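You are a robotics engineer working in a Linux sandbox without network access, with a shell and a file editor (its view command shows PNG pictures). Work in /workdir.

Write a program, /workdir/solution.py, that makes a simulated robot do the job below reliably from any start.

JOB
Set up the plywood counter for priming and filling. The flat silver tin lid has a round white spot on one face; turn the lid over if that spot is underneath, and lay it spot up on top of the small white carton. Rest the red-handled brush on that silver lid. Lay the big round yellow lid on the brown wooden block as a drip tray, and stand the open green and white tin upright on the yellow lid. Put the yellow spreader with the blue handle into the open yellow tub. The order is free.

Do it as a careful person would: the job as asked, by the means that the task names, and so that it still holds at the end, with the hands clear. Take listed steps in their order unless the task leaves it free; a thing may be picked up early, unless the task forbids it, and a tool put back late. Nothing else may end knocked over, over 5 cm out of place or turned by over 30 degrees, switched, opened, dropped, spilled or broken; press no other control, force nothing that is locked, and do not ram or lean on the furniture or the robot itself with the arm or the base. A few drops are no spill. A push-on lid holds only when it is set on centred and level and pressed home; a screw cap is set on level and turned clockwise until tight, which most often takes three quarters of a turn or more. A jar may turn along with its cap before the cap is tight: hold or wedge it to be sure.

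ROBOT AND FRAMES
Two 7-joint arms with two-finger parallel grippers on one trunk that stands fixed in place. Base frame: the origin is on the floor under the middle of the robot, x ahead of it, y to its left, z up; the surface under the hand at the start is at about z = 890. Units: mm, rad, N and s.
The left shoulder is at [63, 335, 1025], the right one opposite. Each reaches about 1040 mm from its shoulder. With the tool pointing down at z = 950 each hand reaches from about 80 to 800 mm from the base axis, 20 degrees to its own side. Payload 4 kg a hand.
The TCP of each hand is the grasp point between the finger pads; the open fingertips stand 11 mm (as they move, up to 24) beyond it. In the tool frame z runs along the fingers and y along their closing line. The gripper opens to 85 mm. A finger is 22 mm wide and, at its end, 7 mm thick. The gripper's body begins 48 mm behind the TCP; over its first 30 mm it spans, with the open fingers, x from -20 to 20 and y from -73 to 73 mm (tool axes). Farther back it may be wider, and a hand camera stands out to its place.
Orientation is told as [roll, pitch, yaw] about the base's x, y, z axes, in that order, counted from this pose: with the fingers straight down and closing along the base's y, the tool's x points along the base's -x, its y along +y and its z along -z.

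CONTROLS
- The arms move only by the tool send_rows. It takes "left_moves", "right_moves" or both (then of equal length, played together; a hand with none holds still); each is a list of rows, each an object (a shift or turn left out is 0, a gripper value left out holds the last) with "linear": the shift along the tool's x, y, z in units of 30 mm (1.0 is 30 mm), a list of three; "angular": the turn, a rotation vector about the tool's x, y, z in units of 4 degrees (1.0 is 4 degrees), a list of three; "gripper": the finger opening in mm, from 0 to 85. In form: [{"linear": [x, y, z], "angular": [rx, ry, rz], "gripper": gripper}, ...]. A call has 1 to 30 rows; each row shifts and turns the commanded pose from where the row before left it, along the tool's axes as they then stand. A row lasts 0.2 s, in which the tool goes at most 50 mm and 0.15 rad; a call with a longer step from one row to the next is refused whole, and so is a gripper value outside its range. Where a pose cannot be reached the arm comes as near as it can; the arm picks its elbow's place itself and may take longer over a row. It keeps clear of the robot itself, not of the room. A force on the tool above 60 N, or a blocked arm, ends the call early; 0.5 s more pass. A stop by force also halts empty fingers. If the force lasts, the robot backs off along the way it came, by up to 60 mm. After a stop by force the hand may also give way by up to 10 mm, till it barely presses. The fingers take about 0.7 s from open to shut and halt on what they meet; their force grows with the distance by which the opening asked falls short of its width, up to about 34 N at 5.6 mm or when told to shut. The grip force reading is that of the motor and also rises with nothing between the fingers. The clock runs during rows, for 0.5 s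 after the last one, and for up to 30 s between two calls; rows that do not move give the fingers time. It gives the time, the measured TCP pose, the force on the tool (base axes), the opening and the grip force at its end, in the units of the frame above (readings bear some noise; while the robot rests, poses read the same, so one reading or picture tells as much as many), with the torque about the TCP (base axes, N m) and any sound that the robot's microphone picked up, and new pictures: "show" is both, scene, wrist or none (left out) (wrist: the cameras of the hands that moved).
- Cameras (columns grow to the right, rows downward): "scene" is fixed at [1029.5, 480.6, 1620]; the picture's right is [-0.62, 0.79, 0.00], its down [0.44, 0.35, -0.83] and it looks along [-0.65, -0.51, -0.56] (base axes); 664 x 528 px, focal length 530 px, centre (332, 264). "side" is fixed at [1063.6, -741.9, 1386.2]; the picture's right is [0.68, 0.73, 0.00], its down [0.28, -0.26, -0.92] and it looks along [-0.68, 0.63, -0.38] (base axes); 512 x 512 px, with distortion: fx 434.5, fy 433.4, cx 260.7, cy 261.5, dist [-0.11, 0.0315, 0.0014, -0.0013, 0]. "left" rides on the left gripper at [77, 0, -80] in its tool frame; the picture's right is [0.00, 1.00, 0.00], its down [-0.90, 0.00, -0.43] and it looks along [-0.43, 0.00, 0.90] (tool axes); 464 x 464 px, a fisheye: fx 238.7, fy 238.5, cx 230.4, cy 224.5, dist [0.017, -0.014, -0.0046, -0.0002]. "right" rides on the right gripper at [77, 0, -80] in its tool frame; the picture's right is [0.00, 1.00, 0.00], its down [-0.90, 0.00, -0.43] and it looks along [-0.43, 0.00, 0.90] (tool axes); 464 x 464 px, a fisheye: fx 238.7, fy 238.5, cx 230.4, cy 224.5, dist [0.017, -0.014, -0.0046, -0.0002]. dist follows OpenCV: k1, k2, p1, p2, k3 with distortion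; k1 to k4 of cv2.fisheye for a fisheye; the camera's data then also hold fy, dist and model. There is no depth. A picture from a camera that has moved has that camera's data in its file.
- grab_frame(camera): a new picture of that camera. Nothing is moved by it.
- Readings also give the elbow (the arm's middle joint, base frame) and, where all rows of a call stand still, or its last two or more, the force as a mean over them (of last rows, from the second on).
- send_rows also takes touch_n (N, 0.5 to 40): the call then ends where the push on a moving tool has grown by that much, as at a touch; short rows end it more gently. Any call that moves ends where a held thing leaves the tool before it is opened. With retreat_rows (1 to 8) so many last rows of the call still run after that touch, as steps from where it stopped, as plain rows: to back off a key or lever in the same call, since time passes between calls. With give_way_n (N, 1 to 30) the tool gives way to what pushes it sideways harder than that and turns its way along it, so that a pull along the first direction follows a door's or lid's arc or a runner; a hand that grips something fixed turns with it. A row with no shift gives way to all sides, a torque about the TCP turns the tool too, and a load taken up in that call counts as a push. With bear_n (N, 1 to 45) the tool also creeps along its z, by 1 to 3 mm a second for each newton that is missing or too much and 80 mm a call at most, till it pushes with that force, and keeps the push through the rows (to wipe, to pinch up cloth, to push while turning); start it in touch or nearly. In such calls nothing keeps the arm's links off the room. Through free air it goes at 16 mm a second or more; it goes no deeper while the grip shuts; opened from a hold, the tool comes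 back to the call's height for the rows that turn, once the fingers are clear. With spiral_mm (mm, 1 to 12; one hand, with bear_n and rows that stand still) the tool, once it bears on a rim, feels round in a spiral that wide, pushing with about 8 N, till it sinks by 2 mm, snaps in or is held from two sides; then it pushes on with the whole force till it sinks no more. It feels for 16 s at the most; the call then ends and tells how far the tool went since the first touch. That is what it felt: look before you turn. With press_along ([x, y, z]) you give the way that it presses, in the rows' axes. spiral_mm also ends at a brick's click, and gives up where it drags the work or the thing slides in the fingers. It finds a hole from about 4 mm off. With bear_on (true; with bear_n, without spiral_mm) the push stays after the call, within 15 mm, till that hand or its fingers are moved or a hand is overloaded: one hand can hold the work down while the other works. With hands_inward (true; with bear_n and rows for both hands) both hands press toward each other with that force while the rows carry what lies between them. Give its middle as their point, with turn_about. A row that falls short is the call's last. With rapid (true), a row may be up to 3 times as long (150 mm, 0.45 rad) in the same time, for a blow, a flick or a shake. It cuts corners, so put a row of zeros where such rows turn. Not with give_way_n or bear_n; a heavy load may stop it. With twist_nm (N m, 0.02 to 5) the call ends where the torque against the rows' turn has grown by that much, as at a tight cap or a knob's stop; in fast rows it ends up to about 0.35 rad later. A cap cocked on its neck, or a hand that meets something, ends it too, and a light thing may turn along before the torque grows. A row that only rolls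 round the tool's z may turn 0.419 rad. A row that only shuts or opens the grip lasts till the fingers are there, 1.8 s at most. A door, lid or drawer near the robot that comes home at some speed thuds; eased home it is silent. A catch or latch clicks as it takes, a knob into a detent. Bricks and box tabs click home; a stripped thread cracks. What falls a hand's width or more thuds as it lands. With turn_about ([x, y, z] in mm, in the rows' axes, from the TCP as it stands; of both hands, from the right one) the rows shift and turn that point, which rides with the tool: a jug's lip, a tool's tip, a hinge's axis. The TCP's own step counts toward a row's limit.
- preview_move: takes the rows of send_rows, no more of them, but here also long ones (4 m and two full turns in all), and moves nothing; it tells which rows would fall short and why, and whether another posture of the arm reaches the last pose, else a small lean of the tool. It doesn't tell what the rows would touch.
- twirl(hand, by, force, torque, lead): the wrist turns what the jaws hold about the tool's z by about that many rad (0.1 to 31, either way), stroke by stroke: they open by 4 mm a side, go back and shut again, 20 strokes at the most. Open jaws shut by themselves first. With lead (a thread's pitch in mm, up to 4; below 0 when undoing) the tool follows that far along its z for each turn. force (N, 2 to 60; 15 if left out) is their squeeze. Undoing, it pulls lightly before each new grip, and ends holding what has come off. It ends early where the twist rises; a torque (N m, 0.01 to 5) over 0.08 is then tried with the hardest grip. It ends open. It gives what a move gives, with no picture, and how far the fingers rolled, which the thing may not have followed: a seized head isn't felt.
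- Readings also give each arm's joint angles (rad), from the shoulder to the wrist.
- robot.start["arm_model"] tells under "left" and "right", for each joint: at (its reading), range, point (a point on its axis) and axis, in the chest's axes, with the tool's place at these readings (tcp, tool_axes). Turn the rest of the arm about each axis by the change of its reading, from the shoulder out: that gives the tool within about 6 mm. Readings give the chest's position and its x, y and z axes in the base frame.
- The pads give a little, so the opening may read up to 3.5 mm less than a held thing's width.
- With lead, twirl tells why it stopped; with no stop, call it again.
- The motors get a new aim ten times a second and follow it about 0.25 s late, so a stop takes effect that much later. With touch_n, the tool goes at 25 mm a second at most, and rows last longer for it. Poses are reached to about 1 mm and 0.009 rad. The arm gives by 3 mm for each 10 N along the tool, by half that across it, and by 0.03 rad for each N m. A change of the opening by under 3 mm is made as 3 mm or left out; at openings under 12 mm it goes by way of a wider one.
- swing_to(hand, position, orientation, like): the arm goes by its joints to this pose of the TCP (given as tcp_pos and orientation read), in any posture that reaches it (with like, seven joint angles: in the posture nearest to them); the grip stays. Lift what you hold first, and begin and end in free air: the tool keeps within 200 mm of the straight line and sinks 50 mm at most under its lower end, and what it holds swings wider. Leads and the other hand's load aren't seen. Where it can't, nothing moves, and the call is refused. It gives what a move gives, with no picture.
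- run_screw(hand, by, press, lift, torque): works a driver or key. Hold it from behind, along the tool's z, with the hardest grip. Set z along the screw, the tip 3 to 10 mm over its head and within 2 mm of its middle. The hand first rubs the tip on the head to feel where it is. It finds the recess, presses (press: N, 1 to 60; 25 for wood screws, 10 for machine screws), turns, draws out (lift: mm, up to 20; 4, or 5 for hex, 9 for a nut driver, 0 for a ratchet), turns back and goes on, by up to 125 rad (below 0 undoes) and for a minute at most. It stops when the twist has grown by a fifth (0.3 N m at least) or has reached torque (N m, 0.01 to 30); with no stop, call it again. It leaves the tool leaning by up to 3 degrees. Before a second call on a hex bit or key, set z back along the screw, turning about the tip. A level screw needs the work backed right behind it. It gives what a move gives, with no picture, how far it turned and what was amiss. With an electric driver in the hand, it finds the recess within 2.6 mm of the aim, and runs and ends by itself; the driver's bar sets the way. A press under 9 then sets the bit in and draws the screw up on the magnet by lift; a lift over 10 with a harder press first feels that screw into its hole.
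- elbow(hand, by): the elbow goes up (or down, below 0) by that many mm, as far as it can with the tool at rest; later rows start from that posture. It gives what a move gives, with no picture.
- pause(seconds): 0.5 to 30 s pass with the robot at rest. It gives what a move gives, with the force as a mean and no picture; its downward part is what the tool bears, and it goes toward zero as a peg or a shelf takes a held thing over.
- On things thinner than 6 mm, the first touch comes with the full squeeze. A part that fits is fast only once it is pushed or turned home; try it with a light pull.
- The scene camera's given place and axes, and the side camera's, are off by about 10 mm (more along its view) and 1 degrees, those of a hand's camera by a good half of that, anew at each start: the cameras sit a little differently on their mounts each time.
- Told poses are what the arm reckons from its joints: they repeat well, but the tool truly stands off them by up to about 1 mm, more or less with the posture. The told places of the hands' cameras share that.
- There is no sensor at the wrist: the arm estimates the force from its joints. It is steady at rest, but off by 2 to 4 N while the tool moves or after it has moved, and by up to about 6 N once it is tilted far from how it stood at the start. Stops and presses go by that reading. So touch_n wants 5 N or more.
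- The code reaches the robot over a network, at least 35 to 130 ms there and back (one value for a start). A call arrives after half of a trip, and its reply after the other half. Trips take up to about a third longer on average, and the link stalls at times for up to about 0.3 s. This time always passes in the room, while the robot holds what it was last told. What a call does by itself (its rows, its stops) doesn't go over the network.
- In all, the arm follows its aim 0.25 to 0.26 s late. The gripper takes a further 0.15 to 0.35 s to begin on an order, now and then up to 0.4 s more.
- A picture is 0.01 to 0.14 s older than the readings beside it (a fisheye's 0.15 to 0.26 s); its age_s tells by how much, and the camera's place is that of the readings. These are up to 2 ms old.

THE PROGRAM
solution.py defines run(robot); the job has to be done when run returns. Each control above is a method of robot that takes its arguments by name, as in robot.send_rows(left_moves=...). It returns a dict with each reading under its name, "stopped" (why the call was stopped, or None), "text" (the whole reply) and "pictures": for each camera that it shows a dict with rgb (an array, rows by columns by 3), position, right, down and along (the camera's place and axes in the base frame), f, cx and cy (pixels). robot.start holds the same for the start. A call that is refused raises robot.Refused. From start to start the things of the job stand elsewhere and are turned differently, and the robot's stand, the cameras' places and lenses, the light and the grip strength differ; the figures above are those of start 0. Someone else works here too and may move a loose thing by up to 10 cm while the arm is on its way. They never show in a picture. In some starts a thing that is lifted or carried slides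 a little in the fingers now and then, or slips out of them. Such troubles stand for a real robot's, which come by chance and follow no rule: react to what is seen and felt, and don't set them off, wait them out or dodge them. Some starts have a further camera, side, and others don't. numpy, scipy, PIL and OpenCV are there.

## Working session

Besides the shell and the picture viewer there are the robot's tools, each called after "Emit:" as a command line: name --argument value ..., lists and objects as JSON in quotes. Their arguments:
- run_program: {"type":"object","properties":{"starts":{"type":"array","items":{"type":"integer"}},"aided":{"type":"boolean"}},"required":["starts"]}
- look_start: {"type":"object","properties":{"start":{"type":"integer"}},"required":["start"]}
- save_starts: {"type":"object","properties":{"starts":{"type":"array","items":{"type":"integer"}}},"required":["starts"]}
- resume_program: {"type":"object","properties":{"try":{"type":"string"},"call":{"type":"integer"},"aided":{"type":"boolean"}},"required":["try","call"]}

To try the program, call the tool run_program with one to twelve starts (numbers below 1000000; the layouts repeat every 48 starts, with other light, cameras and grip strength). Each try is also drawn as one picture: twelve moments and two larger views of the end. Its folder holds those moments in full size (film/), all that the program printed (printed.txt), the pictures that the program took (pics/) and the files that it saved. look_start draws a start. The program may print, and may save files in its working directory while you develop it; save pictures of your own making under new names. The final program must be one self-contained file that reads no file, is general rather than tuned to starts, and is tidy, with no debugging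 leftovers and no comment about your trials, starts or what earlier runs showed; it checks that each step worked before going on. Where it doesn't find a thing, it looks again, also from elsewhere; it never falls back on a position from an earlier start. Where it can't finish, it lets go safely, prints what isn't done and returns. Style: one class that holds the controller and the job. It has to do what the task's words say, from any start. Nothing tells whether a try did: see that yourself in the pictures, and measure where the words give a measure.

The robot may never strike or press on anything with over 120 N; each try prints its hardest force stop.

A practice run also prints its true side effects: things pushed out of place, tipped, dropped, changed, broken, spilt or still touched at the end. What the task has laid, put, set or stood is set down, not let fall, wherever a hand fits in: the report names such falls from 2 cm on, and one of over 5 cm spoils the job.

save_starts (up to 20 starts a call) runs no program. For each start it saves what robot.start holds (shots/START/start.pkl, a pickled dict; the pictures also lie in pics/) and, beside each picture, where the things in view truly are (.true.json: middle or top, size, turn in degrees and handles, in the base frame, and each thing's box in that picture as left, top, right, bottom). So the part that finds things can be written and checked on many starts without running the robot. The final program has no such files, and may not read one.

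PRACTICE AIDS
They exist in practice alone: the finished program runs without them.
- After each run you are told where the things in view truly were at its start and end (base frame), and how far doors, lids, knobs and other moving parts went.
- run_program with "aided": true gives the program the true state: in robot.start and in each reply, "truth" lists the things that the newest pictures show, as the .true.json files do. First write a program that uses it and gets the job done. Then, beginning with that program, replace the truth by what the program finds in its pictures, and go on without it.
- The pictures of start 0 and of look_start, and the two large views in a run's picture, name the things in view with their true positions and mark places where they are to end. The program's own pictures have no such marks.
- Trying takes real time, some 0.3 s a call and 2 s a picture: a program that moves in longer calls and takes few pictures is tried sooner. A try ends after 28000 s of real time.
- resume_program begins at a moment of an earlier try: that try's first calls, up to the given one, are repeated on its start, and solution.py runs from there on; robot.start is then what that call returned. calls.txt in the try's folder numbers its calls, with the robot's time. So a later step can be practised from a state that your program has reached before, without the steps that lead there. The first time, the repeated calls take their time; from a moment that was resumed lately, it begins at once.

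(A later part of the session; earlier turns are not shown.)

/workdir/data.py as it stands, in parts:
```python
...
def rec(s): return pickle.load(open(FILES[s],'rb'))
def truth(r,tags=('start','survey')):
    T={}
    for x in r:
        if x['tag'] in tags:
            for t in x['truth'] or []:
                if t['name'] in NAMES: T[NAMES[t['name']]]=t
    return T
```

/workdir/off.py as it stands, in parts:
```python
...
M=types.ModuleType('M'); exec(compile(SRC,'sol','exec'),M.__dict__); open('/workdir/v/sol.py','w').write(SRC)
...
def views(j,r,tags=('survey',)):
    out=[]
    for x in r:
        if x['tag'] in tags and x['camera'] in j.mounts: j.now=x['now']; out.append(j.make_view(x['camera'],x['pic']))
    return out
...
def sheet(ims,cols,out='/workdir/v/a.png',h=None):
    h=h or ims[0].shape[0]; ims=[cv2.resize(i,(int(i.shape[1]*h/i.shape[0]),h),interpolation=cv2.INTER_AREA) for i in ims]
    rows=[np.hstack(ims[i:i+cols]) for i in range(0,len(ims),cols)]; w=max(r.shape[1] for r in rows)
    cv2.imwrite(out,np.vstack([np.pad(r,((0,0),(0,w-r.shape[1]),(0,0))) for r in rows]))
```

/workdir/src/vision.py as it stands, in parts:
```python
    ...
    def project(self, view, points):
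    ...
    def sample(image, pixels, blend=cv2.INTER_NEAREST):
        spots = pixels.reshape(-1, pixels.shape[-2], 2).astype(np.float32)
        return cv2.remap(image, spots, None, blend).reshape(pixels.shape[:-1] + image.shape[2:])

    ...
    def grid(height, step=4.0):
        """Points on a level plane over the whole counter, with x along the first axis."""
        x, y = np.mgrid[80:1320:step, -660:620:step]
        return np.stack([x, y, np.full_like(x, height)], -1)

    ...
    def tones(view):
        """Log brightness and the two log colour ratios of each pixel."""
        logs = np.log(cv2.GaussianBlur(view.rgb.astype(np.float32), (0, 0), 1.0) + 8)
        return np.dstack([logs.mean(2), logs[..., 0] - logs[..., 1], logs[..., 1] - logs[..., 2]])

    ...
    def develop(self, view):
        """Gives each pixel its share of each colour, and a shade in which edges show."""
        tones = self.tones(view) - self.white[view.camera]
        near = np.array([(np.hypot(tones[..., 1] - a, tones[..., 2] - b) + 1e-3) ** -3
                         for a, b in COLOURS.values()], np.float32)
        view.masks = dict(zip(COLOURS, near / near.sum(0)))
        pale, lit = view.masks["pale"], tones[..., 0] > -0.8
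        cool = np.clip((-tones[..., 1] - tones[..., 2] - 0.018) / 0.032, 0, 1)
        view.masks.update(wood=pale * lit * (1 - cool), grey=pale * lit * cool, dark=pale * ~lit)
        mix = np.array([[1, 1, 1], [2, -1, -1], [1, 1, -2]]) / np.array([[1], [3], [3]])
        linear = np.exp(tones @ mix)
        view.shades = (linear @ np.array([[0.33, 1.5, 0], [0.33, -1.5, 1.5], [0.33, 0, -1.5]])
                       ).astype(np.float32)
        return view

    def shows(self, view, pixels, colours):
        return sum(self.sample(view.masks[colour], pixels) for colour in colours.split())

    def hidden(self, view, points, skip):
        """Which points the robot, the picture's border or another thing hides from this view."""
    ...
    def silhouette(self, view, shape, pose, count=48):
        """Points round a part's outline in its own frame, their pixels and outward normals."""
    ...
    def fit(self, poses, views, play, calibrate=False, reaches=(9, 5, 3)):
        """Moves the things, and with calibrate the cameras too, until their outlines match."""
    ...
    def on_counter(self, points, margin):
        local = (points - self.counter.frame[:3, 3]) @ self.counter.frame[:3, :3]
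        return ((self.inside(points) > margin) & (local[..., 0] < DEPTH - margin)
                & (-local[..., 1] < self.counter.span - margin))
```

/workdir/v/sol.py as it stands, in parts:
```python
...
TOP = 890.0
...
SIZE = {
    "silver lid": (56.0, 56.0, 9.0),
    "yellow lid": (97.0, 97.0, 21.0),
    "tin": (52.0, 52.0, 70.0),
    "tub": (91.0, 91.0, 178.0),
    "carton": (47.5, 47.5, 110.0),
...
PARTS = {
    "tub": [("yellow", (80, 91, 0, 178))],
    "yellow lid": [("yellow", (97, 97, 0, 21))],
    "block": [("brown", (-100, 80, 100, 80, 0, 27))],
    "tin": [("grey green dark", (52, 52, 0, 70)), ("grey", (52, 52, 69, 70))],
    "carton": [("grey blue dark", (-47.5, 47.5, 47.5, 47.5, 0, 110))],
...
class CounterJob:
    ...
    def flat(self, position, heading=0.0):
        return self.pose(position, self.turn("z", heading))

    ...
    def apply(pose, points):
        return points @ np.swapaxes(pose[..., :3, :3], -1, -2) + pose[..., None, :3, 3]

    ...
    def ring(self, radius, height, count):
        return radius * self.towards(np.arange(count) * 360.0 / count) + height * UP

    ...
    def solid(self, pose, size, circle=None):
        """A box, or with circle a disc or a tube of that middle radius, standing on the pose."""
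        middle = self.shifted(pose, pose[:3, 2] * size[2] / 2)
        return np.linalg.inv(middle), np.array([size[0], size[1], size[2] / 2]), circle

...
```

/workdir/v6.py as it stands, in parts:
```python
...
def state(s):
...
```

```bash
cd /workdir; cat src/collect.py; cat src/job_test.py
```

```text
import pickle
NAMES={'primer tin lid':'silver lid','downlight box':'carton','filler tub lid':'yellow lid','oak worktop offcut':'block','primer tin':'tin','plastic spreader':'spreader','yellow filler tub':'tub','paint brush':'brush'}
def run(robot):
    j=CounterJob(robot); rec=[]
    def snap(cam,tag):
        o=robot.grab_frame(camera=cam)
        rec.append(dict(tag=tag,camera=cam,pic=o['pictures'][cam],now={k:v for k,v in j.now.items() if k not in('pictures','truth','text')},truth=o.get('truth')))
    def go(h,poses):
        pl=j.choose(h,[(0,[p]) for p in poses],85)
        ok=pl is not None and j.travel(pl)
        j.command('pause',seconds=0.5)
        return ok
    for cam in robot.start['pictures']:
        rec.append(dict(tag='start',camera=cam,pic=robot.start['pictures'][cam],now={k:v for k,v in j.now.items() if k not in('pictures','truth','text')},truth=robot.start['truth']))
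    for h,s in (('left',1),('right',-1)):
        for pos,ax in (((350,130,1260),(0,90,0)),((480,200,1240),(-90,72,180)),((620,230,1240),(0,68,180)),((330,400,1240),(-50,60,180))):
            go(h,[j.pose((pos[0],s*pos[1],pos[2]),j.aim(s*ax[0],ax[1],ax[2]))]); snap(h,'survey')
    for cam in robot.start['pictures']:
        if cam not in HANDS: snap(cam,'survey')
    T={NAMES[t['name']]:t for r in rec for t in r['truth'] if t['name'] in NAMES}
    y=T['yellow lid']['centre']
    for n,t in T.items(): j.things[n]=j.flat((*t['centre'][:2],max(TOP,t['foot_top_z'][1]-SIZE[n][2])),t['yaw'])
    j.counter=SimpleNamespace(frame=j.flat((y[0]-122,y[1]+475,TOP)),span=930)
    for n,h in (('silver lid','left'),):
        if n not in T or T[n]['centre'][2]<800: continue
        c=j.top_of(n)
        if go(h,[j.pose(c+150*UP-j.aim(hd,d,180)@[45,0,0]-(72-d)*3*j.towards(hd),j.aim(hd,d,180)) for hd in range(0,360,30) for d in (72,55)]): snap(h,n)
        if n=='tin': go(h,[j.pose((330,400,1240),j.aim(-50,60,180))])
    pickle.dump(rec,open('rec.pkl','wb'))
NAMES={'primer tin lid':'silver lid','downlight box':'carton','filler tub lid':'yellow lid','oak worktop offcut':'block','primer tin':'tin','plastic spreader':'spreader','yellow filler tub':'tub','paint brush':'brush'}
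class Dev(CounterJob):
    def command(self,control,**a):
        import time
        try: reply=getattr(self.robot,control)(**a)
        except self.robot.Refused as e:
            print('REFUSED',control,str(e)[:200]); return False
        self.now={**self.now,**reply}
        h=a.get('hand') or [k[:-6] for k in a if k.endswith('_moves')][0]; o=self.now
        print(f"{o['t']:.1f}",h,control,o[h+'_tcp_pos'],'F',o[h+'_contact_force'],'w',o[h+'_width'],'q',np.round(o[h+'_joint angles'],2).tolist(), 'dq %.2f'%np.abs(np.array(a['like'])-self.joints(h)).max() if 'like' in a else '',(o['stopped'] or '')[:70])
        return not reply['stopped']
    def truth(self,o=None):
        o=o or self.robot.grab_frame(camera='scene')
        print('truth',[(NAMES[t['name']],t['centre'],t['tilt']) for t in o['truth'] if NAMES.get(t['name']) in GOAL])
        for t in o['truth']:
            if t['name'] not in NAMES: continue
            n=NAMES[t['name']]; z=t['foot_top_z'][1]-SIZE[n][2]
            self.things[n]=self.flat((*t['centre'][:2],max(z,TOP) if n!='brush' else TOP),t['yaw'])
def run(robot):
    j=Dev(robot); j.truth(robot.start); y=j.at('yellow lid').copy()
    j.counter=SimpleNamespace(frame=j.flat((y[0]-122,y[1]+475,TOP)),span=930)
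    def park(h):
        s=1 if h=='left' else -1
        j.travel(j.choose(h,[(0,[j.pose((300,s*480,1230),j.aim(hd,80,r))]) for hd in (-30,0,30) for r in (0,90,180,270)],85))
    def drag(h,name,to):
        a=j.top_of(name); b=np.array([*to,a[2]])
        opts=[]
        for hd in range(0,360,30):
            A=j.aim(hd,90,180); p=j.on_corner(a+6*UP,A,0); q=j.on_corner(b+6*UP,A,0)
            opts.append((0,[j.shifted(p,60*UP),p,q,j.shifted(q,60*UP)]))
        pl=j.choose(h,opts,0,skip=[name]); j.jaws(h,0); j.travel(pl); j.move(h,pl.poses[1:2])
        j.move(h,[j.shifted(pl.poses[1],-12*UP)],step=4,touch_n=5)
        j.move(h,[j.shifted(j.tool(h),b-a)],step=10,bear_n=6); j.move(h,pl.poses[3:]); j.truth()
    def edge(h,name,depth,heads):
        R,_,H=SIZE[name]; c=j.at(name)+(H/2+1)*UP; opts=[]
        for hd in heads:
            for r in (90,270):
                g=j.pose(c-j.towards(hd)*(R-depth+j.tip(H)),j.aim(hd,0,r))
                opts.append((abs(hd-np.mean(heads))/40,[j.shifted(g,-40*j.towards(hd)),g,j.shifted(g,25*UP)]))
        pl=j.choose(h,opts,45,skip=[name]); print('edge',pl.cost,pl.joints.round(2),opts[pl.index][0]); j.jaws(h,45); print(j.travel(pl))
        j.move(h,pl.poses[1:2],step=15); j.move(h,pl.poses[1:2]); j.jaws(h,0); robot.grab_frame(camera='side')
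        j.held[h]=SimpleNamespace(name=name,hold=np.linalg.inv(j.tool(h))@j.flat(j.at(name)+UP,j.bearing(j.tool(h)[:3,2])),width=j.width(h))
        j.move(h,pl.poses[2:],step=15); j.truth(); robot.grab_frame(camera=h); robot.pause(seconds=10); j.truth()
    park('left')
    drag('right','yellow lid',(y[0]-122+50,y[1]-10)); edge('right','yellow lid',22,range(-30,31,10))
    h='right'; load=j.held[h]; opts=[]
    for hd in range(-60,61,10):
        f=j.towards(hd); ax=j.things['block'][:3,:3]
        off=0
        while j.distance(j.top_of('block')-10*UP+np.array([-f*(97-22+off)+s*np.cross(UP,f) for s in (-11,11)]),[j.thing_solid('block')]).min()<6: off+=2
        c=j.top_of('block')-off*f; F=j.flat(c,hd); inv=np.linalg.inv(load.hold)
        F1=F@j.flat((97,0,2))@j.pose((0,0,0),j.turn('y',8))@j.flat((-97,0,0)); T1=F1@inv
        A=j.turn('z',hd)@j.turn('y',28)@inv[:3,:3]; up=j.turn('z',hd)@j.turn('y',28)@UP
        T2=j.pose(c-97*f-4*UP+25*up,A); T3=j.shifted(T2,-45*A[:,2])
        opts.append((off/30,[j.shifted(F@inv,70*UP),T1,T2,T3,j.shifted(T3,60*UP)]))
    pl=j.choose(h,opts,50,skip=['block']); print('place',pl.cost,pl.index,opts[pl.index][0]*30); print(j.travel(pl)); j.truth()
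    j.move(h,pl.poses[1:2],step=10); j.truth(); j.jaws(h,50); j.held[h]=None; j.move(h,pl.poses[2:3],step=8); j.truth(); j.move(h,pl.poses[3:],step=15); j.truth()
    park('right')
    drag('left','silver lid',(500,173)); drag('left','silver lid',(520,y[1]+475-22)); edge('left','silver lid',22,range(-110,-49,10))
    h='left'; load=j.held[h]; opts=[]
    for k in range(4):
        hd=j.heading('carton')+90*k; f=j.towards(hd); F=j.flat(j.top_of('carton')-18*f+2.5*UP,hd)@j.pose((0,0,9),j.turn('x',180)); T=F@np.linalg.inv(load.hold)
        opts.append((0,[j.shifted(T,50*UP),T,j.shifted(T,-45*f),j.shifted(T,-45*f+60*UP)]))
    pl=j.choose(h,opts,40,skip=['carton']); print('place',pl.cost,pl.index); print(j.travel(pl)); j.truth()
    j.move(h,pl.poses[1:2],step=10); j.jaws(h,40); j.held[h]=None; j.move(h,pl.poses[2:],step=15); j.truth()
    c=j.top_of('silver lid')
    j.jaws(h,85); j.travel(j.choose(h,[(0,[j.pose(c+120*UP-j.aim(hd,72,180)@[45,0,0],j.aim(hd,72,180))]) for hd in range(0,360,30)],85)); robot.grab_frame(camera=h)
```

```bash
cd /workdir; cat data.py off.py v4.py v6.py both.sh
```

```text
import pickle,glob,re,numpy as np
NAMES={'primer tin lid':'silver lid','downlight box':'carton','filler tub lid':'yellow lid','oak worktop offcut':'block','primer tin':'tin','plastic spreader':'spreader','yellow filler tub':'tub','paint brush':'brush'}
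FILES={int(re.search(r'start(\d+)',f).group(1)):f for f in sorted(glob.glob('/workdir/runs/0[01]*/rec.pkl')) if re.search(r'/0(09|10|11|12)_',f)}
def rec(s): return pickle.load(open(FILES[s],'rb'))
def truth(r,tags=('start','survey')):
    T={}
    for x in r:
        if x['tag'] in tags:
            for t in x['truth'] or []:
                if t['name'] in NAMES: T[NAMES[t['name']]]=t
    return T
"""offline helpers: build the class from src and rebuild views from records"""
import data,numpy as np,cv2,types,time
from types import SimpleNamespace
import os
SRC=''.join(open('/workdir/src/%s.py'%n).read()+('\n' if n=='head' else '') for n in ('head','motion','vision','job') if os.path.exists('/workdir/src/%s.py'%n))
M=types.ModuleType('M'); exec(compile(SRC,'sol','exec'),M.__dict__); open('/workdir/v/sol.py','w').write(SRC)
np.set_printoptions(precision=2,suppress=True,linewidth=200)
def job(r,cams=None):
    st={**r[0]['now'],'pictures':{x['camera']:0 for x in r if cams is None or x['camera'] in cams}}
    return M.CounterJob(SimpleNamespace(start=st,Refused=ValueError))
def views(j,r,tags=('survey',)):
    out=[]
    for x in r:
        if x['tag'] in tags and x['camera'] in j.mounts: j.now=x['now']; out.append(j.make_view(x['camera'],x['pic']))
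    return out
PAL=np.array([(0,0,0),(140,80,20),(255,220,0),(255,0,0),(0,0,255),(0,160,0),(200,180,150),(255,255,255),(40,40,40)],np.uint8)
def draw(j,v,poses,labels=False,z=1):
    im=(np.einsum('khw,kc->hwc',np.array(list(v.masks.values())),PAL.astype(np.float32)).clip(0,255).astype(np.uint8) if labels else v.rgb)[...,::-1].copy(); im[v.free==0]=im[v.free==0]//2+np.array([60,0,60],np.uint8)
    im=cv2.resize(im,None,fx=z,fy=z,interpolation=cv2.INTER_CUBIC)
    for n,p in poses.items():
        e=j.edges(n,p,v,1.5)
        for q,m in zip(j.project(v,j.apply(p,e.points)),e.match): cv2.circle(im,tuple(((q+.5)*z).astype(int).tolist()),1,(0,int(255*m),int(255*(1-m))),-1)
    return im
def sheet(ims,cols,out='/workdir/v/a.png',h=None):
    h=h or ims[0].shape[0]; ims=[cv2.resize(i,(int(i.shape[1]*h/i.shape[0]),h),interpolation=cv2.INTER_AREA) for i in ims]
    rows=[np.hstack(ims[i:i+cols]) for i in range(0,len(ims),cols)]; w=max(r.shape[1] for r in rows)
    cv2.imwrite(out,np.vstack([np.pad(r,((0,0),(0,w-r.shape[1]),(0,0))) for r in rows]))
from off import *
import sys,pickle
FLAT=(30,30,.5,.1,.1,20); LOOSE=(30,30,20,15,15,20)
def one(s):
    r=data.rec(s); T=data.truth(r); j=job(r); V=views(j,r); j.balance(V); V=[j.develop(v) for v in V]
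    j.find_counter(V)
    for n in ('tub','yellow lid','block'):
        res=[j.fit({n:g},V,FLAT)[n] for g in j.guesses(n,V,890,2)]
        j.things[n]=max(res,key=lambda p:j.agreement(n,p,V)[0])
    j.things=j.fit(j.things,V,FLAT,True,(16,12,8,5,3)); j.find_counter(V); y=np.array(T['yellow lid']['centre'])
    out='%3d '%s+str((j.counter.frame[:2,3]-y[:2]).round())+' %d'%(j.counter.span)
    for n in ('tin','carton','silver lid','spreader','brush'):
        res=[j.fit({n:g},V,FLAT)[n] for g in j.guesses(n,V,890,5)]
        res=[p for p in res if j.room_for(n,p)>-12]; nf=len(res)
        if n=='silver lid':
            for g in j.guesses(n,V,905,2):
                for hd in range(0,360,60): res.append(j.fit({n:g@j.pose((0,0,4),j.turn('z',hd)@j.turn('y',20))},V,LOOSE,reaches=(9,7,5,3))[n])
        res=[p for p in res if j.room_for(n,p)>-12]
        if not res: out+=' | %s none'%n[:3]; continue
        c=np.array(T[n]['centre']) if n in T else np.zeros(3)
        sc=np.array([j.agreement(n,p,V)[0] for p in res]); er=np.array([np.linalg.norm(j.apply(p,np.array([[0,0,M.SIZE[n][2]/2]]))[0]-c) for p in res])
        good=er<12; k=np.argmax(sc)
        out+=' | %s %.2f/%.2f e%.0f'%(n[:3],sc[good].max() if good.any() else 0,sc[~good].max() if (~good).any() else 0,er[k])
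        if good.any(): j.things[n]=res[np.argmax(sc*good)]
        if n=='silver lid': out+=' flat %.2f tilt %.0f/%d'%(sc[:nf].max(initial=0),np.degrees(np.arccos(res[k][2,2])),180-T[n]['tilt'] if n in T else -1)
    print(out,flush=True)
    return j,V,T
if __name__=='__main__':
    for s in (list(data.FILES)[int(sys.argv[1][1:])::2] if sys.argv[1][0]=='h' else map(int,sys.argv[1:])): j,V,T=one(s)
    P={**j.things,'counter':j.counter.frame@j.flat((0,-440,0))}
    sheet([draw(j,V[k],P,l) for k in (1,2,6,8) for l in (0,1)],4)
from off import *
import sys,pickle
FLAT=(30,30,.5,.1,.1,20); LOOSE=(30,30,20,15,15,20)
def state(s):
    r=data.rec(s); T=data.truth(r); j=job(r); f='v/st%d.pkl'%s
    V=views(j,r)
    if os.path.exists(f):
        j.mounts,j.white,j.things,j.counter=pickle.load(open(f,'rb')); return j,[j.develop(v) for v in V],T
    j.balance(V); V=[j.develop(v) for v in V]; j.find_counter(V)
    for n in ('tub','yellow lid','block','tin','carton'):
        res=[j.fit({n:g},V,FLAT)[n] for g in j.guesses(n,V,890,3)]
        j.things[n]=max(res,key=lambda p:j.agreement(n,p,V)[0])
        if n in('block','carton'): j.things=j.fit(j.things,V,FLAT,True,(16,12,8,5,3)); j.find_counter(V)
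    pickle.dump((j.mounts,j.white,j.things,j.counter),open(f,'wb')); return j,V,T
def one(s):
    j,V,T=state(s); n='silver lid'; c=np.array(T[n]['centre']) if n in T else np.zeros(3)
    G=j.guesses(n,V,890,4); res=[j.fit({n:g},V,FLAT)[n] for g in G]
    for g in G[:2]+j.guesses(n,V,915,2):
        for hd in range(0,360,60): res.append(j.fit({n:j.pose((*g[:2,3],910),j.turn('z',hd)@j.turn('y',20))},V,LOOSE,reaches=(9,7,5,3))[n])
    res=[p for p in res if j.room_for(n,p)>-12]
    def tall(p):
        P=p[:3,3]+j.ring(20,110,6); a=b=0
        for v in V:
            px=j.project(v,P); w=j.sample(v.free,px); a+=(w*j.shows(v,px,'grey green dark blue')).sum(); b+=w.sum()
        return a/(b+.1)
    A=np.array([[*j.agreement(n,p,V),tall(p),np.linalg.norm(j.apply(p,np.array([[0,0,4.5]]))[0]-c),np.degrees(np.arccos(p[2,2]))] for p in res])
    g=A[A[:,3]<12]; b=A[A[:,3]>=12]
    print('%3d'%s,'true',g[np.argmax(g[:,0])] if len(g) else None,'false',b[np.argmax(b[:,0])] if len(b) else None,flush=True)
if __name__=='__main__':
    for s in (list(data.FILES)[int(sys.argv[1][1:])::2] if sys.argv[1][0]=='h' else map(int,sys.argv[1:])): one(s)
export OMP_NUM_THREADS=1 OPENBLAS_NUM_THREADS=1
python $1 h0 > v/h0.txt 2>&1 & python $1 h1 > v/h1.txt 2>&1; wait; cat v/h0.txt v/h1.txt
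```

View /workdir/start0/pics/000_scene.png

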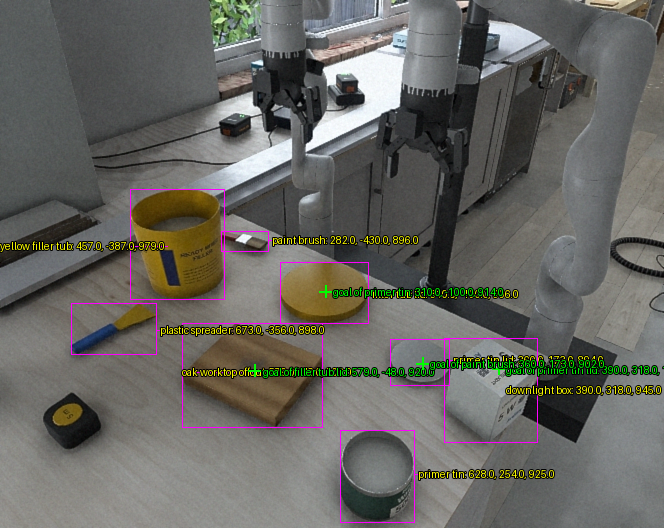

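```bash
cd /workdir; python - <<'E'
import data,numpy as np
for s in sorted(data.FILES,key=lambda s:s%48):
    r=data.rec(s); T=data.truth(r)
    y=T['yellow lid']['centre']
    print('%3d %2d'%(s,s%48),'near %3d left %3d'%(y[0]-120.5,y[1]+467.5),' '.join('%s(%d,%d%s)'%(n[:3] if n!='silver lid' else 'sil',*T[n]['centre'][:2],',%d'%T[n]['yaw'] if n in('block','carton','brush','spreader') else '') for n in ('yellow lid','block','tin','carton','silver lid','tub','spreader','brush') if n in T), 'side' if any(x['camera']=='side' for x in r) else '')
r=data.rec(0)
for t in r[0]['truth']: print(t)
E
ls runs | tail -20; cat tile.py
```

```text
  0  0 near 189 left 367 yel(310,-100) blo(579,-48,100) tin(628,254) car(390,318,-12) sil(360,173) tub(457,-387) spr(673,-356,177) bru(282,-430,101) side
  1  1 near 289 left 367 yel(410,-100) blo(791,-7,-151) tin(808,249) car(474,219,25) sil(532,98) tub(750,-433) spr(717,-209,5) bru(488,-402,3) side
  2  2 near 339 left 417 yel(460,-50) blo(732,55,-174) tin(808,265) car(425,296,58) sil(539,226) tub(723,-341) spr(749,-144,-162) bru(454,-378,105) side
  3  3 near 289 left 417 yel(410,-50) blo(742,121,131) tin(812,356) car(496,234,82) sil(623,229) tub(697,-366) spr(676,-122,115) bru(517,-287,87) side
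  4  4 near 239 left 416 yel(360,-51) blo(730,60,-2) tin(827,287) car(444,204,-34) sil(368,94) tub(568,-346) spr(688,-133,27) bru(324,-385,42) side
100  4 near 239 left 416 yel(360,-51) blo(730,60,-2) tin(827,287) car(444,204,-34) sil(368,94) tub(568,-346) spr(688,-133,27) bru(324,-385,42) side
  7  7 near 389 left 417 yel(510,-50) blo(790,6,-93) tin(804,353) car(471,329,19) sil(515,203) tub(706,-347) spr(712,-170,0) bru(452,-352,137) side
  8  8 near 289 left 367 yel(410,-100) blo(777,-13,4) tin(645,318) car(733,144,92) sil(867,148) tub(603,-377) spr(660,-184,12) bru(374,-419,56) side
  9  9 near 289 left 367 yel(410,-100) blo(730,130,-28) tin(639,319) car(461,221,114) sil(553,262) tub(581,-334) spr(797,-292,152) bru(378,-309,58) side
105  9 near 289 left 367 yel(410,-100) blo(730,130,-28) tin(639,319) car(461,221,114) sil(553,262) tub(581,-334) spr(797,-292,152) bru(378,-309,58) side
 58 10 near 389 left 417 yel(510,-50) blo(796,97,-71) tin(828,302) car(502,317,-74) sil(198,245) tub(718,-368) spr(818,-140,170) bru(493,-389,51) side
 11 11 near 339 left 417 yel(460,-50) blo(692,-20,-2) tin(667,352) car(513,355,-70) sil(390,309) tub(624,-322) spr(867,-207,155) bru(415,-320,-115) side
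 12 12 near 339 left 417 yel(460,-50) blo(721,119,-51) tin(941,326) car(451,236,138) sil(541,335) tub(635,-356) spr(731,-151,-77) bru(437,-265,57) side
 13 13 near 339 left 417 yel(460,-50) blo(889,79,-25) tin(758,302) car(668,-1,83) sil(794,-40) tub(610,-378) spr(806,-295,8) bru(426,-313,-77) side
 14 14 near 289 left 367 yel(410,-100) blo(816,17,47) tin(726,237) car(435,226,131) sil(536,314) tub(678,-333) spr(615,-95,-91) bru(364,-323,72) side
 15 15 near 389 left 417 yel(510,-50) blo(984,121,-5) tin(841,344) car(717,84,-142) sil(634,189) tub(731,-366) spr(930,-84,-100) bru(494,-330,-117) side
 16 16 near 339 left 367 yel(460,-100) blo(768,12,19) tin(556,286) car(456,80,-121) sil(62,210) tub(668,-402) spr(722,-219,-5) bru(410,-373,-55) side
 65 17 near 189 left 367 yel(310,-100) blo(664,-11,8) tin(729,295) car(242,110,-178) sil(238,244) tub(542,-426) spr(710,-323,-87) bru(320,-320,-114) side
 67 19 near 289 left 367 yel(410,-100) blo(832,-20,-6) tin(753,187) car(469,178,-23) sil(417,55) tub(567,-391) spr(813,-353,-36) bru(339,-373,87) side
 70 22 near 339 left 417 yel(460,-50) blo(822,90,-7) tin(862,280) car(552,343,-114) sil(433,397) tub(551,-342) spr(776,-181,-117) bru(384,-284,-69) side
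 72 24 near 389 left 417 yel(510,-50) blo(974,106,-147) tin(752,203) car(497,321,40) sil(583,219) tub(852,-381) spr(720,-130,-132) bru(504,-317,103) side
 74 26 near 339 left 367 yel(460,-100) blo(750,24,-9) tin(801,249) car(423,240,-115) sil(140,370) tub(610,-428) spr(735,-214,-107) bru(511,-298,0) side
 27 27 near 339 left 417 yel(460,-50) blo(896,65,-171) tin(730,260) car(631,41,86) sil(766,28) tub(632,-339) spr(812,-167,24) bru(425,-321,-85) side
123 27 near 339 left 417 yel(460,-50) blo(896,65,-171) tin(730,260) car(631,41,86) sil(766,28) tub(632,-339) spr(812,-167,24) bru(425,-321,-85) side
 77 29 near 389 left 417 yel(510,-50) blo(821,141,-79) tin(593,363) car(469,178,65) sil(590,121) tub(766,-341) spr(718,-75,127) bru(510,-217,14) side
 78 30 near 289 left 417 yel(410,-50) blo(743,-26,2) tin(688,169) car(522,227,-90) sil(388,227) tub(645,-387) spr(613,-170,0) bru(384,-356,49) side
 79 31 near 339 left 367 yel(460,-100) blo(905,86,96) tin(700,138) car(514,190,9) sil(535,58) tub(749,-369) spr(830,-131,-115) bru(461,-317,-52) side
 80 32 near 339 left 367 yel(460,-100) blo(776,-5,44) tin(778,246) car(587,267,-49) sil(487,180) tub(708,-429) spr(692,-219,150) bru(425,-389,133) side
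 81 33 near 389 left 367 yel(510,-100) blo(788,62,83) tin(769,292) car(475,172,169) sil(501,303) tub(702,-406) spr(776,-178,-167) bru(465,-356,141) side
 82 34 near 389 left 367 yel(510,-100) blo(979,94,-174) tin(792,294) car(762,122,10) sil(785,-10) tub(849,-417) spr(748,-153,-133) bru(510,-316,-103) side
 84 36 near 339 left 367 yel(460,-100) blo(752,-43,72) tin(896,311) car(732,137,179) sil(734,270) tub(644,-377) spr(861,-305,153) bru(410,-319,141) side
 85 37 near 389 left 417 yel(510,-50) blo(856,-85,65) tin(959,241) car(782,259,-59) sil(669,190) tub(883,-373) spr(609,-233,179) bru(475,-330,-1) side
 39 39 near 339 left 417 yel(460,-50) blo(856,63,-122) tin(670,268) car(485,350,61) sil(574,308) tub(603,-348) spr(710,-173,-12) bru(421,-347,-117) side
135 39 near 339 left 417 yel(460,-50) blo(856,63,-122) tin(670,268) car(485,350,61) sil(574,308) tub(603,-348) spr(710,-173,-12) bru(421,-347,-117) side
 91 43 near 189 left 367 yel(310,-100) blo(728,56,169) tin(595,251) car(497,75,137) sil(581,141) tub(475,-344) spr(688,-405,136) bru(274,-340,-83) side
 92 44 near 339 left 367 yel(460,-100) blo(911,71,-160) tin(626,138) car(478,295,91) sil(612,297) tub(679,-399) spr(830,-195,-177) bru(436,-411,-77) side
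 93 45 near 289 left 417 yel(410,-50) blo(684,116,-107) tin(690,351) car(467,238,-153) sil(408,357) tub(562,-355) spr(641,-160,31) bru(346,-374,52) side
 94 46 near 339 left 367 yel(460,-100) blo(685,-13,-4) tin(916,216) car(386,148,119) sil(513,219) tub(733,-401) spr(733,-167,7) bru(479,-391,-57) side
 95 47 near 289 left 417 yel(410,-50) blo(822,38,166) tin(718,285) car(486,131,-166) sil(453,260) tub(522,-378) spr(692,-174,-11) bru(370,-272,-90) side
{'name': 'primer tin lid', 'centre': [360.0, 173.0, 894.0], 'size': [112.0, 112.0, 9.0], 'yaw': -12.0, 'tilt': 180, 'foot_top_z': [890.0, 899.0]}
{'name': 'downlight box', 'centre': [390.0, 318.0, 945.0], 'size': [95.0, 95.0, 110.0], 'yaw': -12.0, 'tilt': 0, 'foot_top_z': [890.0, 1000.0]}
{'name': 'filler tub lid', 'centre': [310.0, -100.0, 906.0], 'size': [194.0, 194.0, 9.0], 'yaw': -90.0, 'tilt': 0, 'foot_top_z': [902.0, 911.0]}
{'name': 'oak worktop offcut', 'centre': [579.0, -48.0, 903.0], 'size': [200.0, 160.0, 27.0], 'yaw': 100.0, 'tilt': 0, 'foot_top_z': [890.0, 917.0]}
{'name': 'primer tin', 'centre': [628.0, 254.0, 925.0], 'size': [104.0, 104.0, 70.0], 'yaw': -137.0, 'tilt': 0, 'foot_top_z': [890.0, 960.0]}
{'name': 'plastic spreader', 'centre': [673.0, -356.0, 898.0], 'size': [165.0, 64.0, 16.0], 'yaw': 177.0, 'tilt': 0, 'foot_top_z': [890.0, 906.0]}
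{'name': 'yellow filler tub', 'centre': [457.0, -387.0, 979.0], 'size': [186.0, 181.0, 178.0], 'yaw': -75.0, 'tilt': 0, 'foot_top_z': [890.0, 1068.0]}
{'name': 'paint brush', 'centre': [282.0, -430.0, 896.0], 'size': [205.0, 38.0, 14.0], 'yaw': 101.0, 'tilt': 1, 'foot_top_z': [887.0, 906.0]}
011_start72
011_start77
011_start78
011_start79
011_start80
011_start81
011_start82
011_start84
011_start85
012_start100
012_start105
012_start123
012_start135
012_start58
012_start74
012_start91
012_start92
012_start93
012_start94
012_start95
import sys, cv2, numpy as np, os
out=sys.argv[1]; cols=int(sys.argv[2]); h=int(sys.argv[3]); fs=sys.argv[4:]
ims=[]
for f in fs:
    im=cv2.imread(f); im=cv2.resize(im,(int(im.shape[1]*h/im.shape[0]),h),interpolation=cv2.INTER_CUBIC if h>im.shape[0] else cv2.INTER_AREA)
    cv2.putText(im,os.path.basename(f)[:-4],(5,15),0,0.5,(0,255,0),1); ims.append(im)
rows=[np.hstack(ims[i:i+cols]) for i in range(0,len(ims),cols)]
w=max(r.shape[1] for r in rows)
cv2.imwrite(out,np.vstack([np.pad(r,((0,0),(0,w-r.shape[1]),(0,0))) for r in rows]))
```

```bash
cd /workdir; df -h . | tail -1; du -sh runs; ls runs/012_start95 runs/012_start95/pics | head -40
cat >> src/vision.py <<'E'


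    def find_clutter(self, views, least):
        """Boxes round whatever else covers the counter in all views and is at least so high."""
        heights = np.array([12, 45, 90, 150, 220, 300, 400])
        points = np.array([self.grid(TOP + height, 10.0) for height in heights[:-1]])
        bare = seen = 0.0
        for view in views:
            free = view.free.copy()
            for name, pose in self.things.items():
                for _, shape in PARTS[name]:
                    outline = self.silhouette(view, shape, pose)[1]
                    outline = outline[outline[:, 0] > -1e3].astype(np.int32)
                    if len(outline):
                        cv2.fillConvexPoly(free, cv2.convexHull(outline), 0)
            pixels = self.project(view, points)
            weight = self.sample(cv2.erode(free, np.ones((7, 7))), pixels)
            bare, seen = bare + weight * self.shows(view, pixels, "wood"), seen + weight
        filled = np.logical_and.accumulate(bare <= 0.25 * seen) & (seen[0] > 3)
        tops = heights[filled.sum(0)] * self.on_counter(points[0], 15)
        labels, count = ndimage.label(ndimage.binary_opening(tops > least, np.ones((3, 3))))
        self.clutter = []
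        for cells in (labels == label + 1 for label in range(count)):
            middle, size, heading = cv2.minAreaRect(points[0, cells, :2].astype(np.float32))
            size = (size[0] / 2 + 10, size[1] / 2 + 10, np.percentile(tops[cells], 70))
            self.clutter.append(self.solid(self.flat((*middle, TOP), heading), size))
E
cat > v7.py <<'E'
from off import *
import sys,pickle
from v6 import state
FLAT=(30,30,.5,.1,.1,20)
def show(j): return ' '.join('(%d,%d %dx%dx%d)'%(*np.linalg.inv(i)[:2,3],*(2*h)) for i,h,c in j.clutter)
def one(s):
    j,V,T=state(s); t=time.time(); j.find_clutter(V,100); a=show(j); t=time.time()-t
    for n in ('silver lid','spreader','brush'):
        if n in T and T[n]['centre'][2]>800:
            p=j.flat((*T[n]['centre'][:2],T[n]['centre'][2]-M.SIZE[n][2]/2),T[n]['yaw']); j.things[n]=j.fit({n:p},V,(30,30,20,15,15,20))[n]
    j.find_clutter(V,20); y=T['yellow lid']['centre']
    print('%3d'%s,'%.1fs'%t,'tall',a,'| all',show(j),'| tape',y[0]+540,y[1]-103,flush=True)
if __name__=='__main__':
    for s in (list(data.FILES)[int(sys.argv[1][1:])::2] if sys.argv[1][0]=='h' else map(int,sys.argv[1:])): one(s)
E
sh both.sh v7.py
```

```text
/dev/vda        252G  2.4G   79G   3% /
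806M	runs
runs/012_start95:
calls.txt
film
film.png
pics
printed.txt
rec.pkl
solution.py

runs/012_start95/pics:
000_left.json
000_left.png
000_right.json
000_right.png
000_scene.json
000_scene.png
000_side.json
000_side.png
002_left.json
002_left.png
006_left.json
006_left.png
010_left.json
010_left.png
015_left.json
015_left.png
017_right.json
017_right.png
021_right.json
021_right.png
025_right.json
025_right.png
030_right.json
030_right.png
031_scene.json
031_scene.png
032_side.json
032_side.png
035_left.json
035_left.png
 27 0.1s tall (1105,-360 160x150x400) | all (1000,-150 100x100x90) (1120,-370 180x180x400) | tape 1000.0 -153.0
  4 0.1s tall (1009,-395 85x192x400) (1020,-300 40x40x400) | all (900,-150 100x100x90) (1025,-380 200x190x400) | tape 900.0 -154.0
  0 0.1s tall (930,-395 90x80x400) | all (845,-200 100x90x90) (955,-385 110x130x400) | tape 850.0 -203.0
 11 0.1s tall (385,300 60x50x220) (1133,-376 143x238x400) | all (1000,-150 100x100x90) (1120,-390 220x220x400) | tape 1000.0 -153.0
 13 0.1s tall (1100,-365 150x140x400) (1130,-310 40x40x400) | all (1000,-155 90x80x90) (1100,-380 200x140x400) | tape 1000.0 -153.0
 15 0.1s tall (1140,-320 60x40x400) (1170,-385 70x80x400) | all (1050,-150 100x100x90) (1151,-360 95x179x400) | tape 1050.0 -153.0
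  2 0.1s tall  | all (995,-155 90x90x90) | tape 1000.0 -153.0
  7 0.1s tall (1150,-365 150x140x400) (1210,-440 40x40x400) | all (1050,-160 100x100x90) (1060,-465 70x60x90) (1152,-405 144x265x400) | tape 1050.0 -153.0
 65 0.1s tall  | all (850,-205 90x80x90) (970,-360 40x40x150) | tape 850.0 -203.0
 70 0.1s tall (420,390 40x40x400) (1123,-362 162x195x400) | all (1000,-150 100x100x90) (980,-440 40x40x220) (1105,-400 240x190x400) | tape 1000.0 -153.0
 77 0.1s tall (1200,-425 50x40x400) | all (1050,-155 90x100x90) (1195,-425 50x50x400) | tape 1050.0 -153.0
 79 0.1s tall  | all (1000,-200 100x100x90) (1050,-390 40x40x45) | tape 1000.0 -203.0
 81 0.1s tall (485,290 40x50x150) (1176,-432 118x221x400) | all (1050,-205 90x100x90) (1170,-425 190x180x400) | tape 1050.0 -203.0
 84 0.1s tall (1120,-440 140x140x400) | all (1005,-200 100x90x90) (1114,-420 179x149x400) | tape 1000.0 -203.0
100 0.1s tall (1032,-384 131x230x400) | all (750,315 50x40x90) (905,-155 90x90x90) (1025,-395 230x190x400) | tape 900.0 -154.0
123 0.1s tall (1105,-360 160x150x400) (1180,-440 40x40x400) | all (1005,-150 100x90x90) (1109,-379 164x212x400) | tape 1000.0 -153.0
 58 0.1s tall (1150,-375 124x111x400) | all (1050,-155 90x100x45) (1155,-365 150x130x400) | tape 1050.0 -153.0
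 91 0.1s tall (565,160 60x50x150) (950,-415 170x140x400) | all (855,-205 90x90x90) (960,-440 220x160x329) | tape 850.0 -203.0
 93 0.1s tall (400,385 50x80x400) (1042,-389 117x219x400) | all (950,-150 100x100x90) (1075,-395 189x229x400) | tape 950.0 -153.0
 95 0.1s tall (1060,-370 180x160x400) | all (955,-155 90x90x90) (1067,-396 170x257x400) | tape 950.0 -153.0
 39 0.1s tall (1100,-365 170x140x400) | all (1000,-155 90x100x90) (1116,-383 174x234x400) | tape 1000.0 -153.0
  9 0.1s tall (545,260 80x70x220) (1063,-419 104x203x400) | all (950,-205 90x100x90) (1065,-420 180x170x400) | tape 950.0 -203.0
  1 0.1s tall  | all (945,-205 90x90x90) | tape 950.0 -203.0
 12 0.1s tall (1105,-365 150x130x300) | all (1000,-150 100x80x90) (1120,-385 210x160x300) | tape 1000.0 -153.0
 14 0.1s tall (545,340 40x50x150) (1085,-454 111x186x400) (1065,-360 40x50x400) | all (320,-245 70x40x90) (950,-205 90x80x90) (1085,-455 250x190x400) | tape 950.0 -203.0
 16 0.1s tall (1105,-415 170x130x400) | all (1005,-200 100x90x90) (1111,-422 147x202x400) | tape 1000.0 -203.0
  3 0.1s tall  | all (950,-150 100x80x90) (1020,-345 50x40x45) | tape 950.0 -153.0
  8 0.1s tall (1060,-425 190x140x400) | all (955,-205 90x90x90) (1065,-430 200x150x300) | tape 950.0 -203.0
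 67 0.1s tall (415,60 60x50x150) (1070,-425 159x189x400) | all (945,-200 100x90x90) (1080,-435 210x180x400) | tape 950.0 -203.0
 72 0.1s tall  | all (1050,-155 90x100x90) | tape 1050.0 -153.0
 78 0.1s tall (1085,-375 190x190x400) | all (955,-155 90x90x90) (1085,-380 200x190x400) | tape 950.0 -153.0
 80 0.1s tall  | all (1000,-200 100x80x90) (1100,-465 70x100x400) (1120,-395 50x60x45) | tape 1000.0 -203.0
 82 0.1s tall  | all (1050,-205 90x80x90) (1110,-360 40x40x45) | tape 1050.0 -203.0
 85 0.1s tall  | all (1045,-150 100x90x90) | tape 1050.0 -153.0
105 0.1s tall (540,265 70x60x220) (1092,-433 138x264x400) (1105,-380 40x50x400) | all (955,-200 100x90x90) (1080,-440 220x200x400) | tape 950.0 -203.0
135 0.1s tall (1120,-370 180x180x400) | all (1000,-155 90x100x90) (1120,-400 240x200x400) | tape 1000.0 -153.0
 74 0.1s tall (1108,-409 159x149x400) | all (995,-200 100x90x90) (1112,-420 174x166x400) | tape 1000.0 -203.0
 92 0.1s tall (1115,-420 180x130x400) | all (995,-200 100x90x90) (1115,-425 190x150x400) | tape 1000.0 -203.0
 94 0.1s tall (1185,-492 55x104x400) | all (1000,-200 100x100x90) (1185,-489 64x107x400) | tape 1000.0 -203.0
```

```bash
cd /workdir; cat > v8.py <<'E'
from off import *
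from v6 import state
ims=[]
for s,c in ((100,(750,315)),(14,(320,-245)),(70,(980,-440))):
    j,V,T=state(s)
    for v in V:
        p=j.project(v,np.array([[*c,902.]]))[0]
        x,y=np.clip(p,-200,900).astype(int)
        im=v.rgb[...,::-1].copy(); cv2.circle(im,(int(x),int(y)),3,(0,0,255),1)
        im=np.pad(im,((300,600),(300,600),(0,0))); ims.append(im[y+240:y+360,x+240:x+360])
sheet(ims,10,h=140)
E
python v8.py
```

```text
(no output)
```

View /workdir/v/a.png

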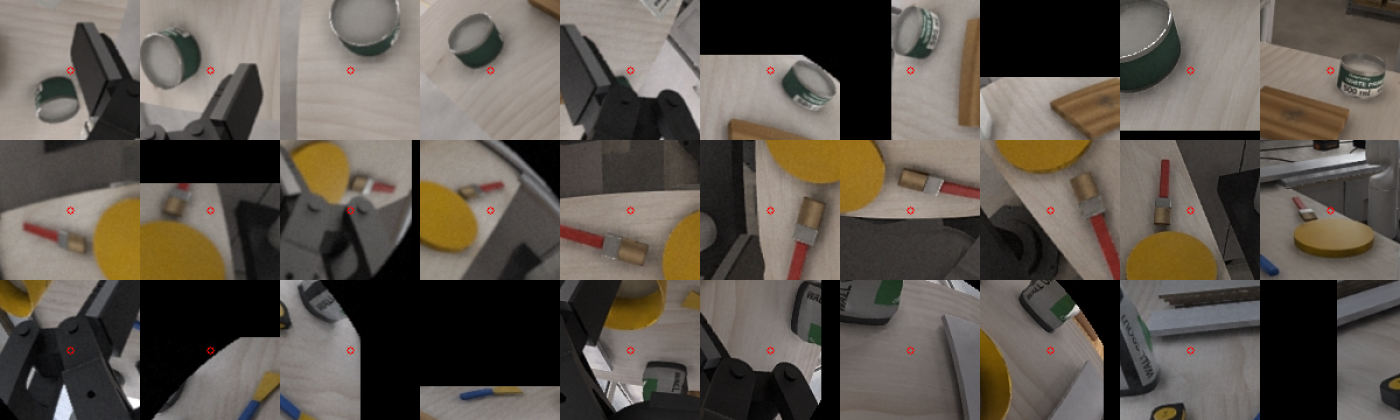

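```bash
cd /workdir; python - <<'E'
s=open('src/vision.py').read()
s=s.replace('''        view.masks.update(wood=pale * lit * (1 - cool), grey=pale * lit * cool, dark=pale * ~lit)
''','''        view.masks.update(wood=pale * lit * (1 - cool), grey=pale * lit * cool, dark=pale * ~lit,
                          bare=pale * lit * np.maximum(1 - cool, tones[..., 0] > -0.25))
''')
s=s.replace('weight * self.shows(view, pixels, "wood"), seen + weight','weight * self.shows(view, pixels, "bare"), seen + weight')
s=s.replace("def find_clutter(self, views, least):","def find_clutter(self, views):").replace(" in all views and is at least so high."," in all views.").replace("tops > least","tops > heights[0]")
s=s.replace("self.counter.span - margin))\n\n\n","self.counter.span - margin))\n\n")
open('src/vision.py','w').write(s)
s=open('off.py').read()
s=s.replace("(40,40,40)]","(40,40,40),(0,0,0)]")
open('off.py','w').write(s)
E
cat > v7.py <<'E'
from off import *
import sys,pickle
from v6 import state
FLAT=(30,30,.5,.1,.1,20)
def show(j): return ' '.join('(%d,%d %dx%dx%d)'%(*np.linalg.inv(i)[:2,3],*(2*h)) for i,h,c in j.clutter)
def one(s):
    j,V,T=state(s)
    for n in ('silver lid','spreader','brush'):
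        if n in T and T[n]['centre'][2]>800:
            p=j.flat((*T[n]['centre'][:2],T[n]['centre'][2]-M.SIZE[n][2]/2),T[n]['yaw']); j.things[n]=j.fit({n:p},V,(30,30,20,15,15,20))[n]
    j.find_clutter(V); out=''
    n='silver lid'
    if n in j.things:
        p=j.things[n]; cs=[]
        for v in V:
            P=j.apply(p,np.vstack([j.ring(4,9,4),j.ring(11,9,8),j.ring(30,9,12),j.ring(40,9,12)])); ok=~j.hidden(v,P,[n]); b=j.sample(v.shades,j.project(v,P),cv2.INTER_LINEAR)[:,0]
            if ok[:12].all() and ok[12:].sum()>8: cs.append(np.log(np.median(b[:12])/np.median(b[12:][ok[12:]])))
        out='spot %.3f max %.3f'%(np.median(cs),max(cs))
    print('%3d'%s,show(j),out,flush=True)
if __name__=='__main__':
    for s in (list(data.FILES)[int(sys.argv[1][1:])::2] if sys.argv[1][0]=='h' else map(int,sys.argv[1:])): one(s)
E
sh both.sh v7.py; ls runs | head -30
```

```text
 27 (1000,-150 100x100x90) (1075,-330 100x90x125) (1140,-415 50x40x300) spot 0.001 max 0.030
  4 (900,-150 100x100x90) (1022,-373 131x216x150) spot 0.001 max 0.065
  0 (845,-195 90x90x90) (925,-360 60x70x90) spot 0.002 max 0.024
 11 (1000,-150 100x100x90) (1080,-335 110x100x137) (1155,-405 90x90x220) spot 0.003 max 0.039
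 13 (1000,-155 90x80x90) (1100,-350 140x140x150) spot -0.003 max 0.006
 15 (1050,-150 100x100x90) (1151,-357 86x175x400) spot -0.003 max 0.001
  2 (995,-155 90x90x90) spot 0.003 max 0.044
  7 (1050,-155 90x100x90) (1151,-369 124x197x220) spot -0.004 max 0.002
 65 (850,-205 90x80x90) spot 0.007 max 0.024
 70 (995,-150 100x90x90) (1095,-360 160x130x220) spot 0.000 max 0.021
 77 (1050,-155 90x100x90) (1200,-425 50x40x220) spot -0.002 max 0.050
 79 (1000,-200 100x100x90) (1050,-390 40x40x45) spot -0.000 max 0.005
 81 (1050,-205 90x100x90) (1160,-420 180x160x220) spot -0.001 max 0.078
 84 (1005,-200 100x90x90) (1100,-410 160x120x220) spot 0.003 max 0.007
100 (905,-155 90x90x90) (1017,-368 115x211x150) spot 0.003 max 0.287
123 (1005,-150 100x90x90) (1109,-366 109x197x90) spot -0.003 max 0.022
 58 (1050,-155 90x100x45) (1140,-355 131x104x150) 
 91 (855,-205 90x90x90) (925,-380 100x90x150) (970,-450 60x100x150) spot 0.008 max 0.012
 93 (950,-150 100x100x90) (1025,-325 90x90x150) (1100,-405 110x140x150) spot 0.001 max 0.044
 95 (955,-155 90x90x90) (1030,-330 100x100x150) (1080,-405 70x80x220) spot 0.002 max 0.069
 39 (995,-155 90x90x90) (1070,-320 80x60x90) (1130,-395 90x140x150) spot 0.009 max 0.056
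  9 (950,-205 90x100x90) (1030,-375 90x100x90) spot 0.021 max 0.069
  1 (945,-205 90x90x90) spot -0.000 max 0.008
 12 (1000,-150 100x80x90) (1110,-350 140x140x220) (1160,-425 50x40x90) spot -0.000 max 0.009
 14 (950,-205 90x80x90) (1035,-385 110x90x220) (1115,-450 80x70x150) spot -0.005 max 0.087
 16 (1005,-200 100x90x90) (1085,-400 140x90x300) 
  3 (950,-150 100x80x90) spot 0.002 max 0.048
  8 (955,-205 90x90x90) (1041,-411 104x168x300) spot 0.001 max 0.008
 67 (945,-200 100x90x90) (1035,-375 90x90x150) (1120,-455 111x126x150) spot 0.002 max 0.014
 72 (1050,-155 90x100x90) spot 0.005 max 0.136
 78 (955,-155 90x90x90) (1061,-383 135x232x150) spot -0.003 max 0.045
 80 (1000,-200 100x80x90) spot 0.005 max 0.043
 82 (1050,-205 90x80x90) (1110,-360 40x40x45) spot -0.001 max 0.084
 85 (1045,-150 100x90x90) spot 0.002 max 0.008
105 (955,-200 100x90x90) (1030,-385 110x100x150) (1105,-460 100x130x220) spot 0.001 max 0.079
135 (1000,-155 90x100x90) (1124,-363 153x205x300) spot -0.002 max 0.046
 74 (995,-200 100x90x90) (1085,-400 140x90x150) 
 92 (995,-200 100x90x90) (1104,-427 117x214x300) spot 0.002 max 0.031
 94 (1000,-200 100x100x90) (1185,-489 64x107x150) spot 0.000 max 0.013
004_start0
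005_start0
006_start0
007_start0
008_start0
009_start27
009_start39
009_start4
009_start9
010_start0
010_start1
010_start11
010_start12
010_start13
010_start14
010_start15
010_start16
010_start2
010_start3
010_start7
010_start8
011_start65
011_start67
011_start70
011_start72
011_start77
011_start78
011_start79
011_start80
011_start81
```

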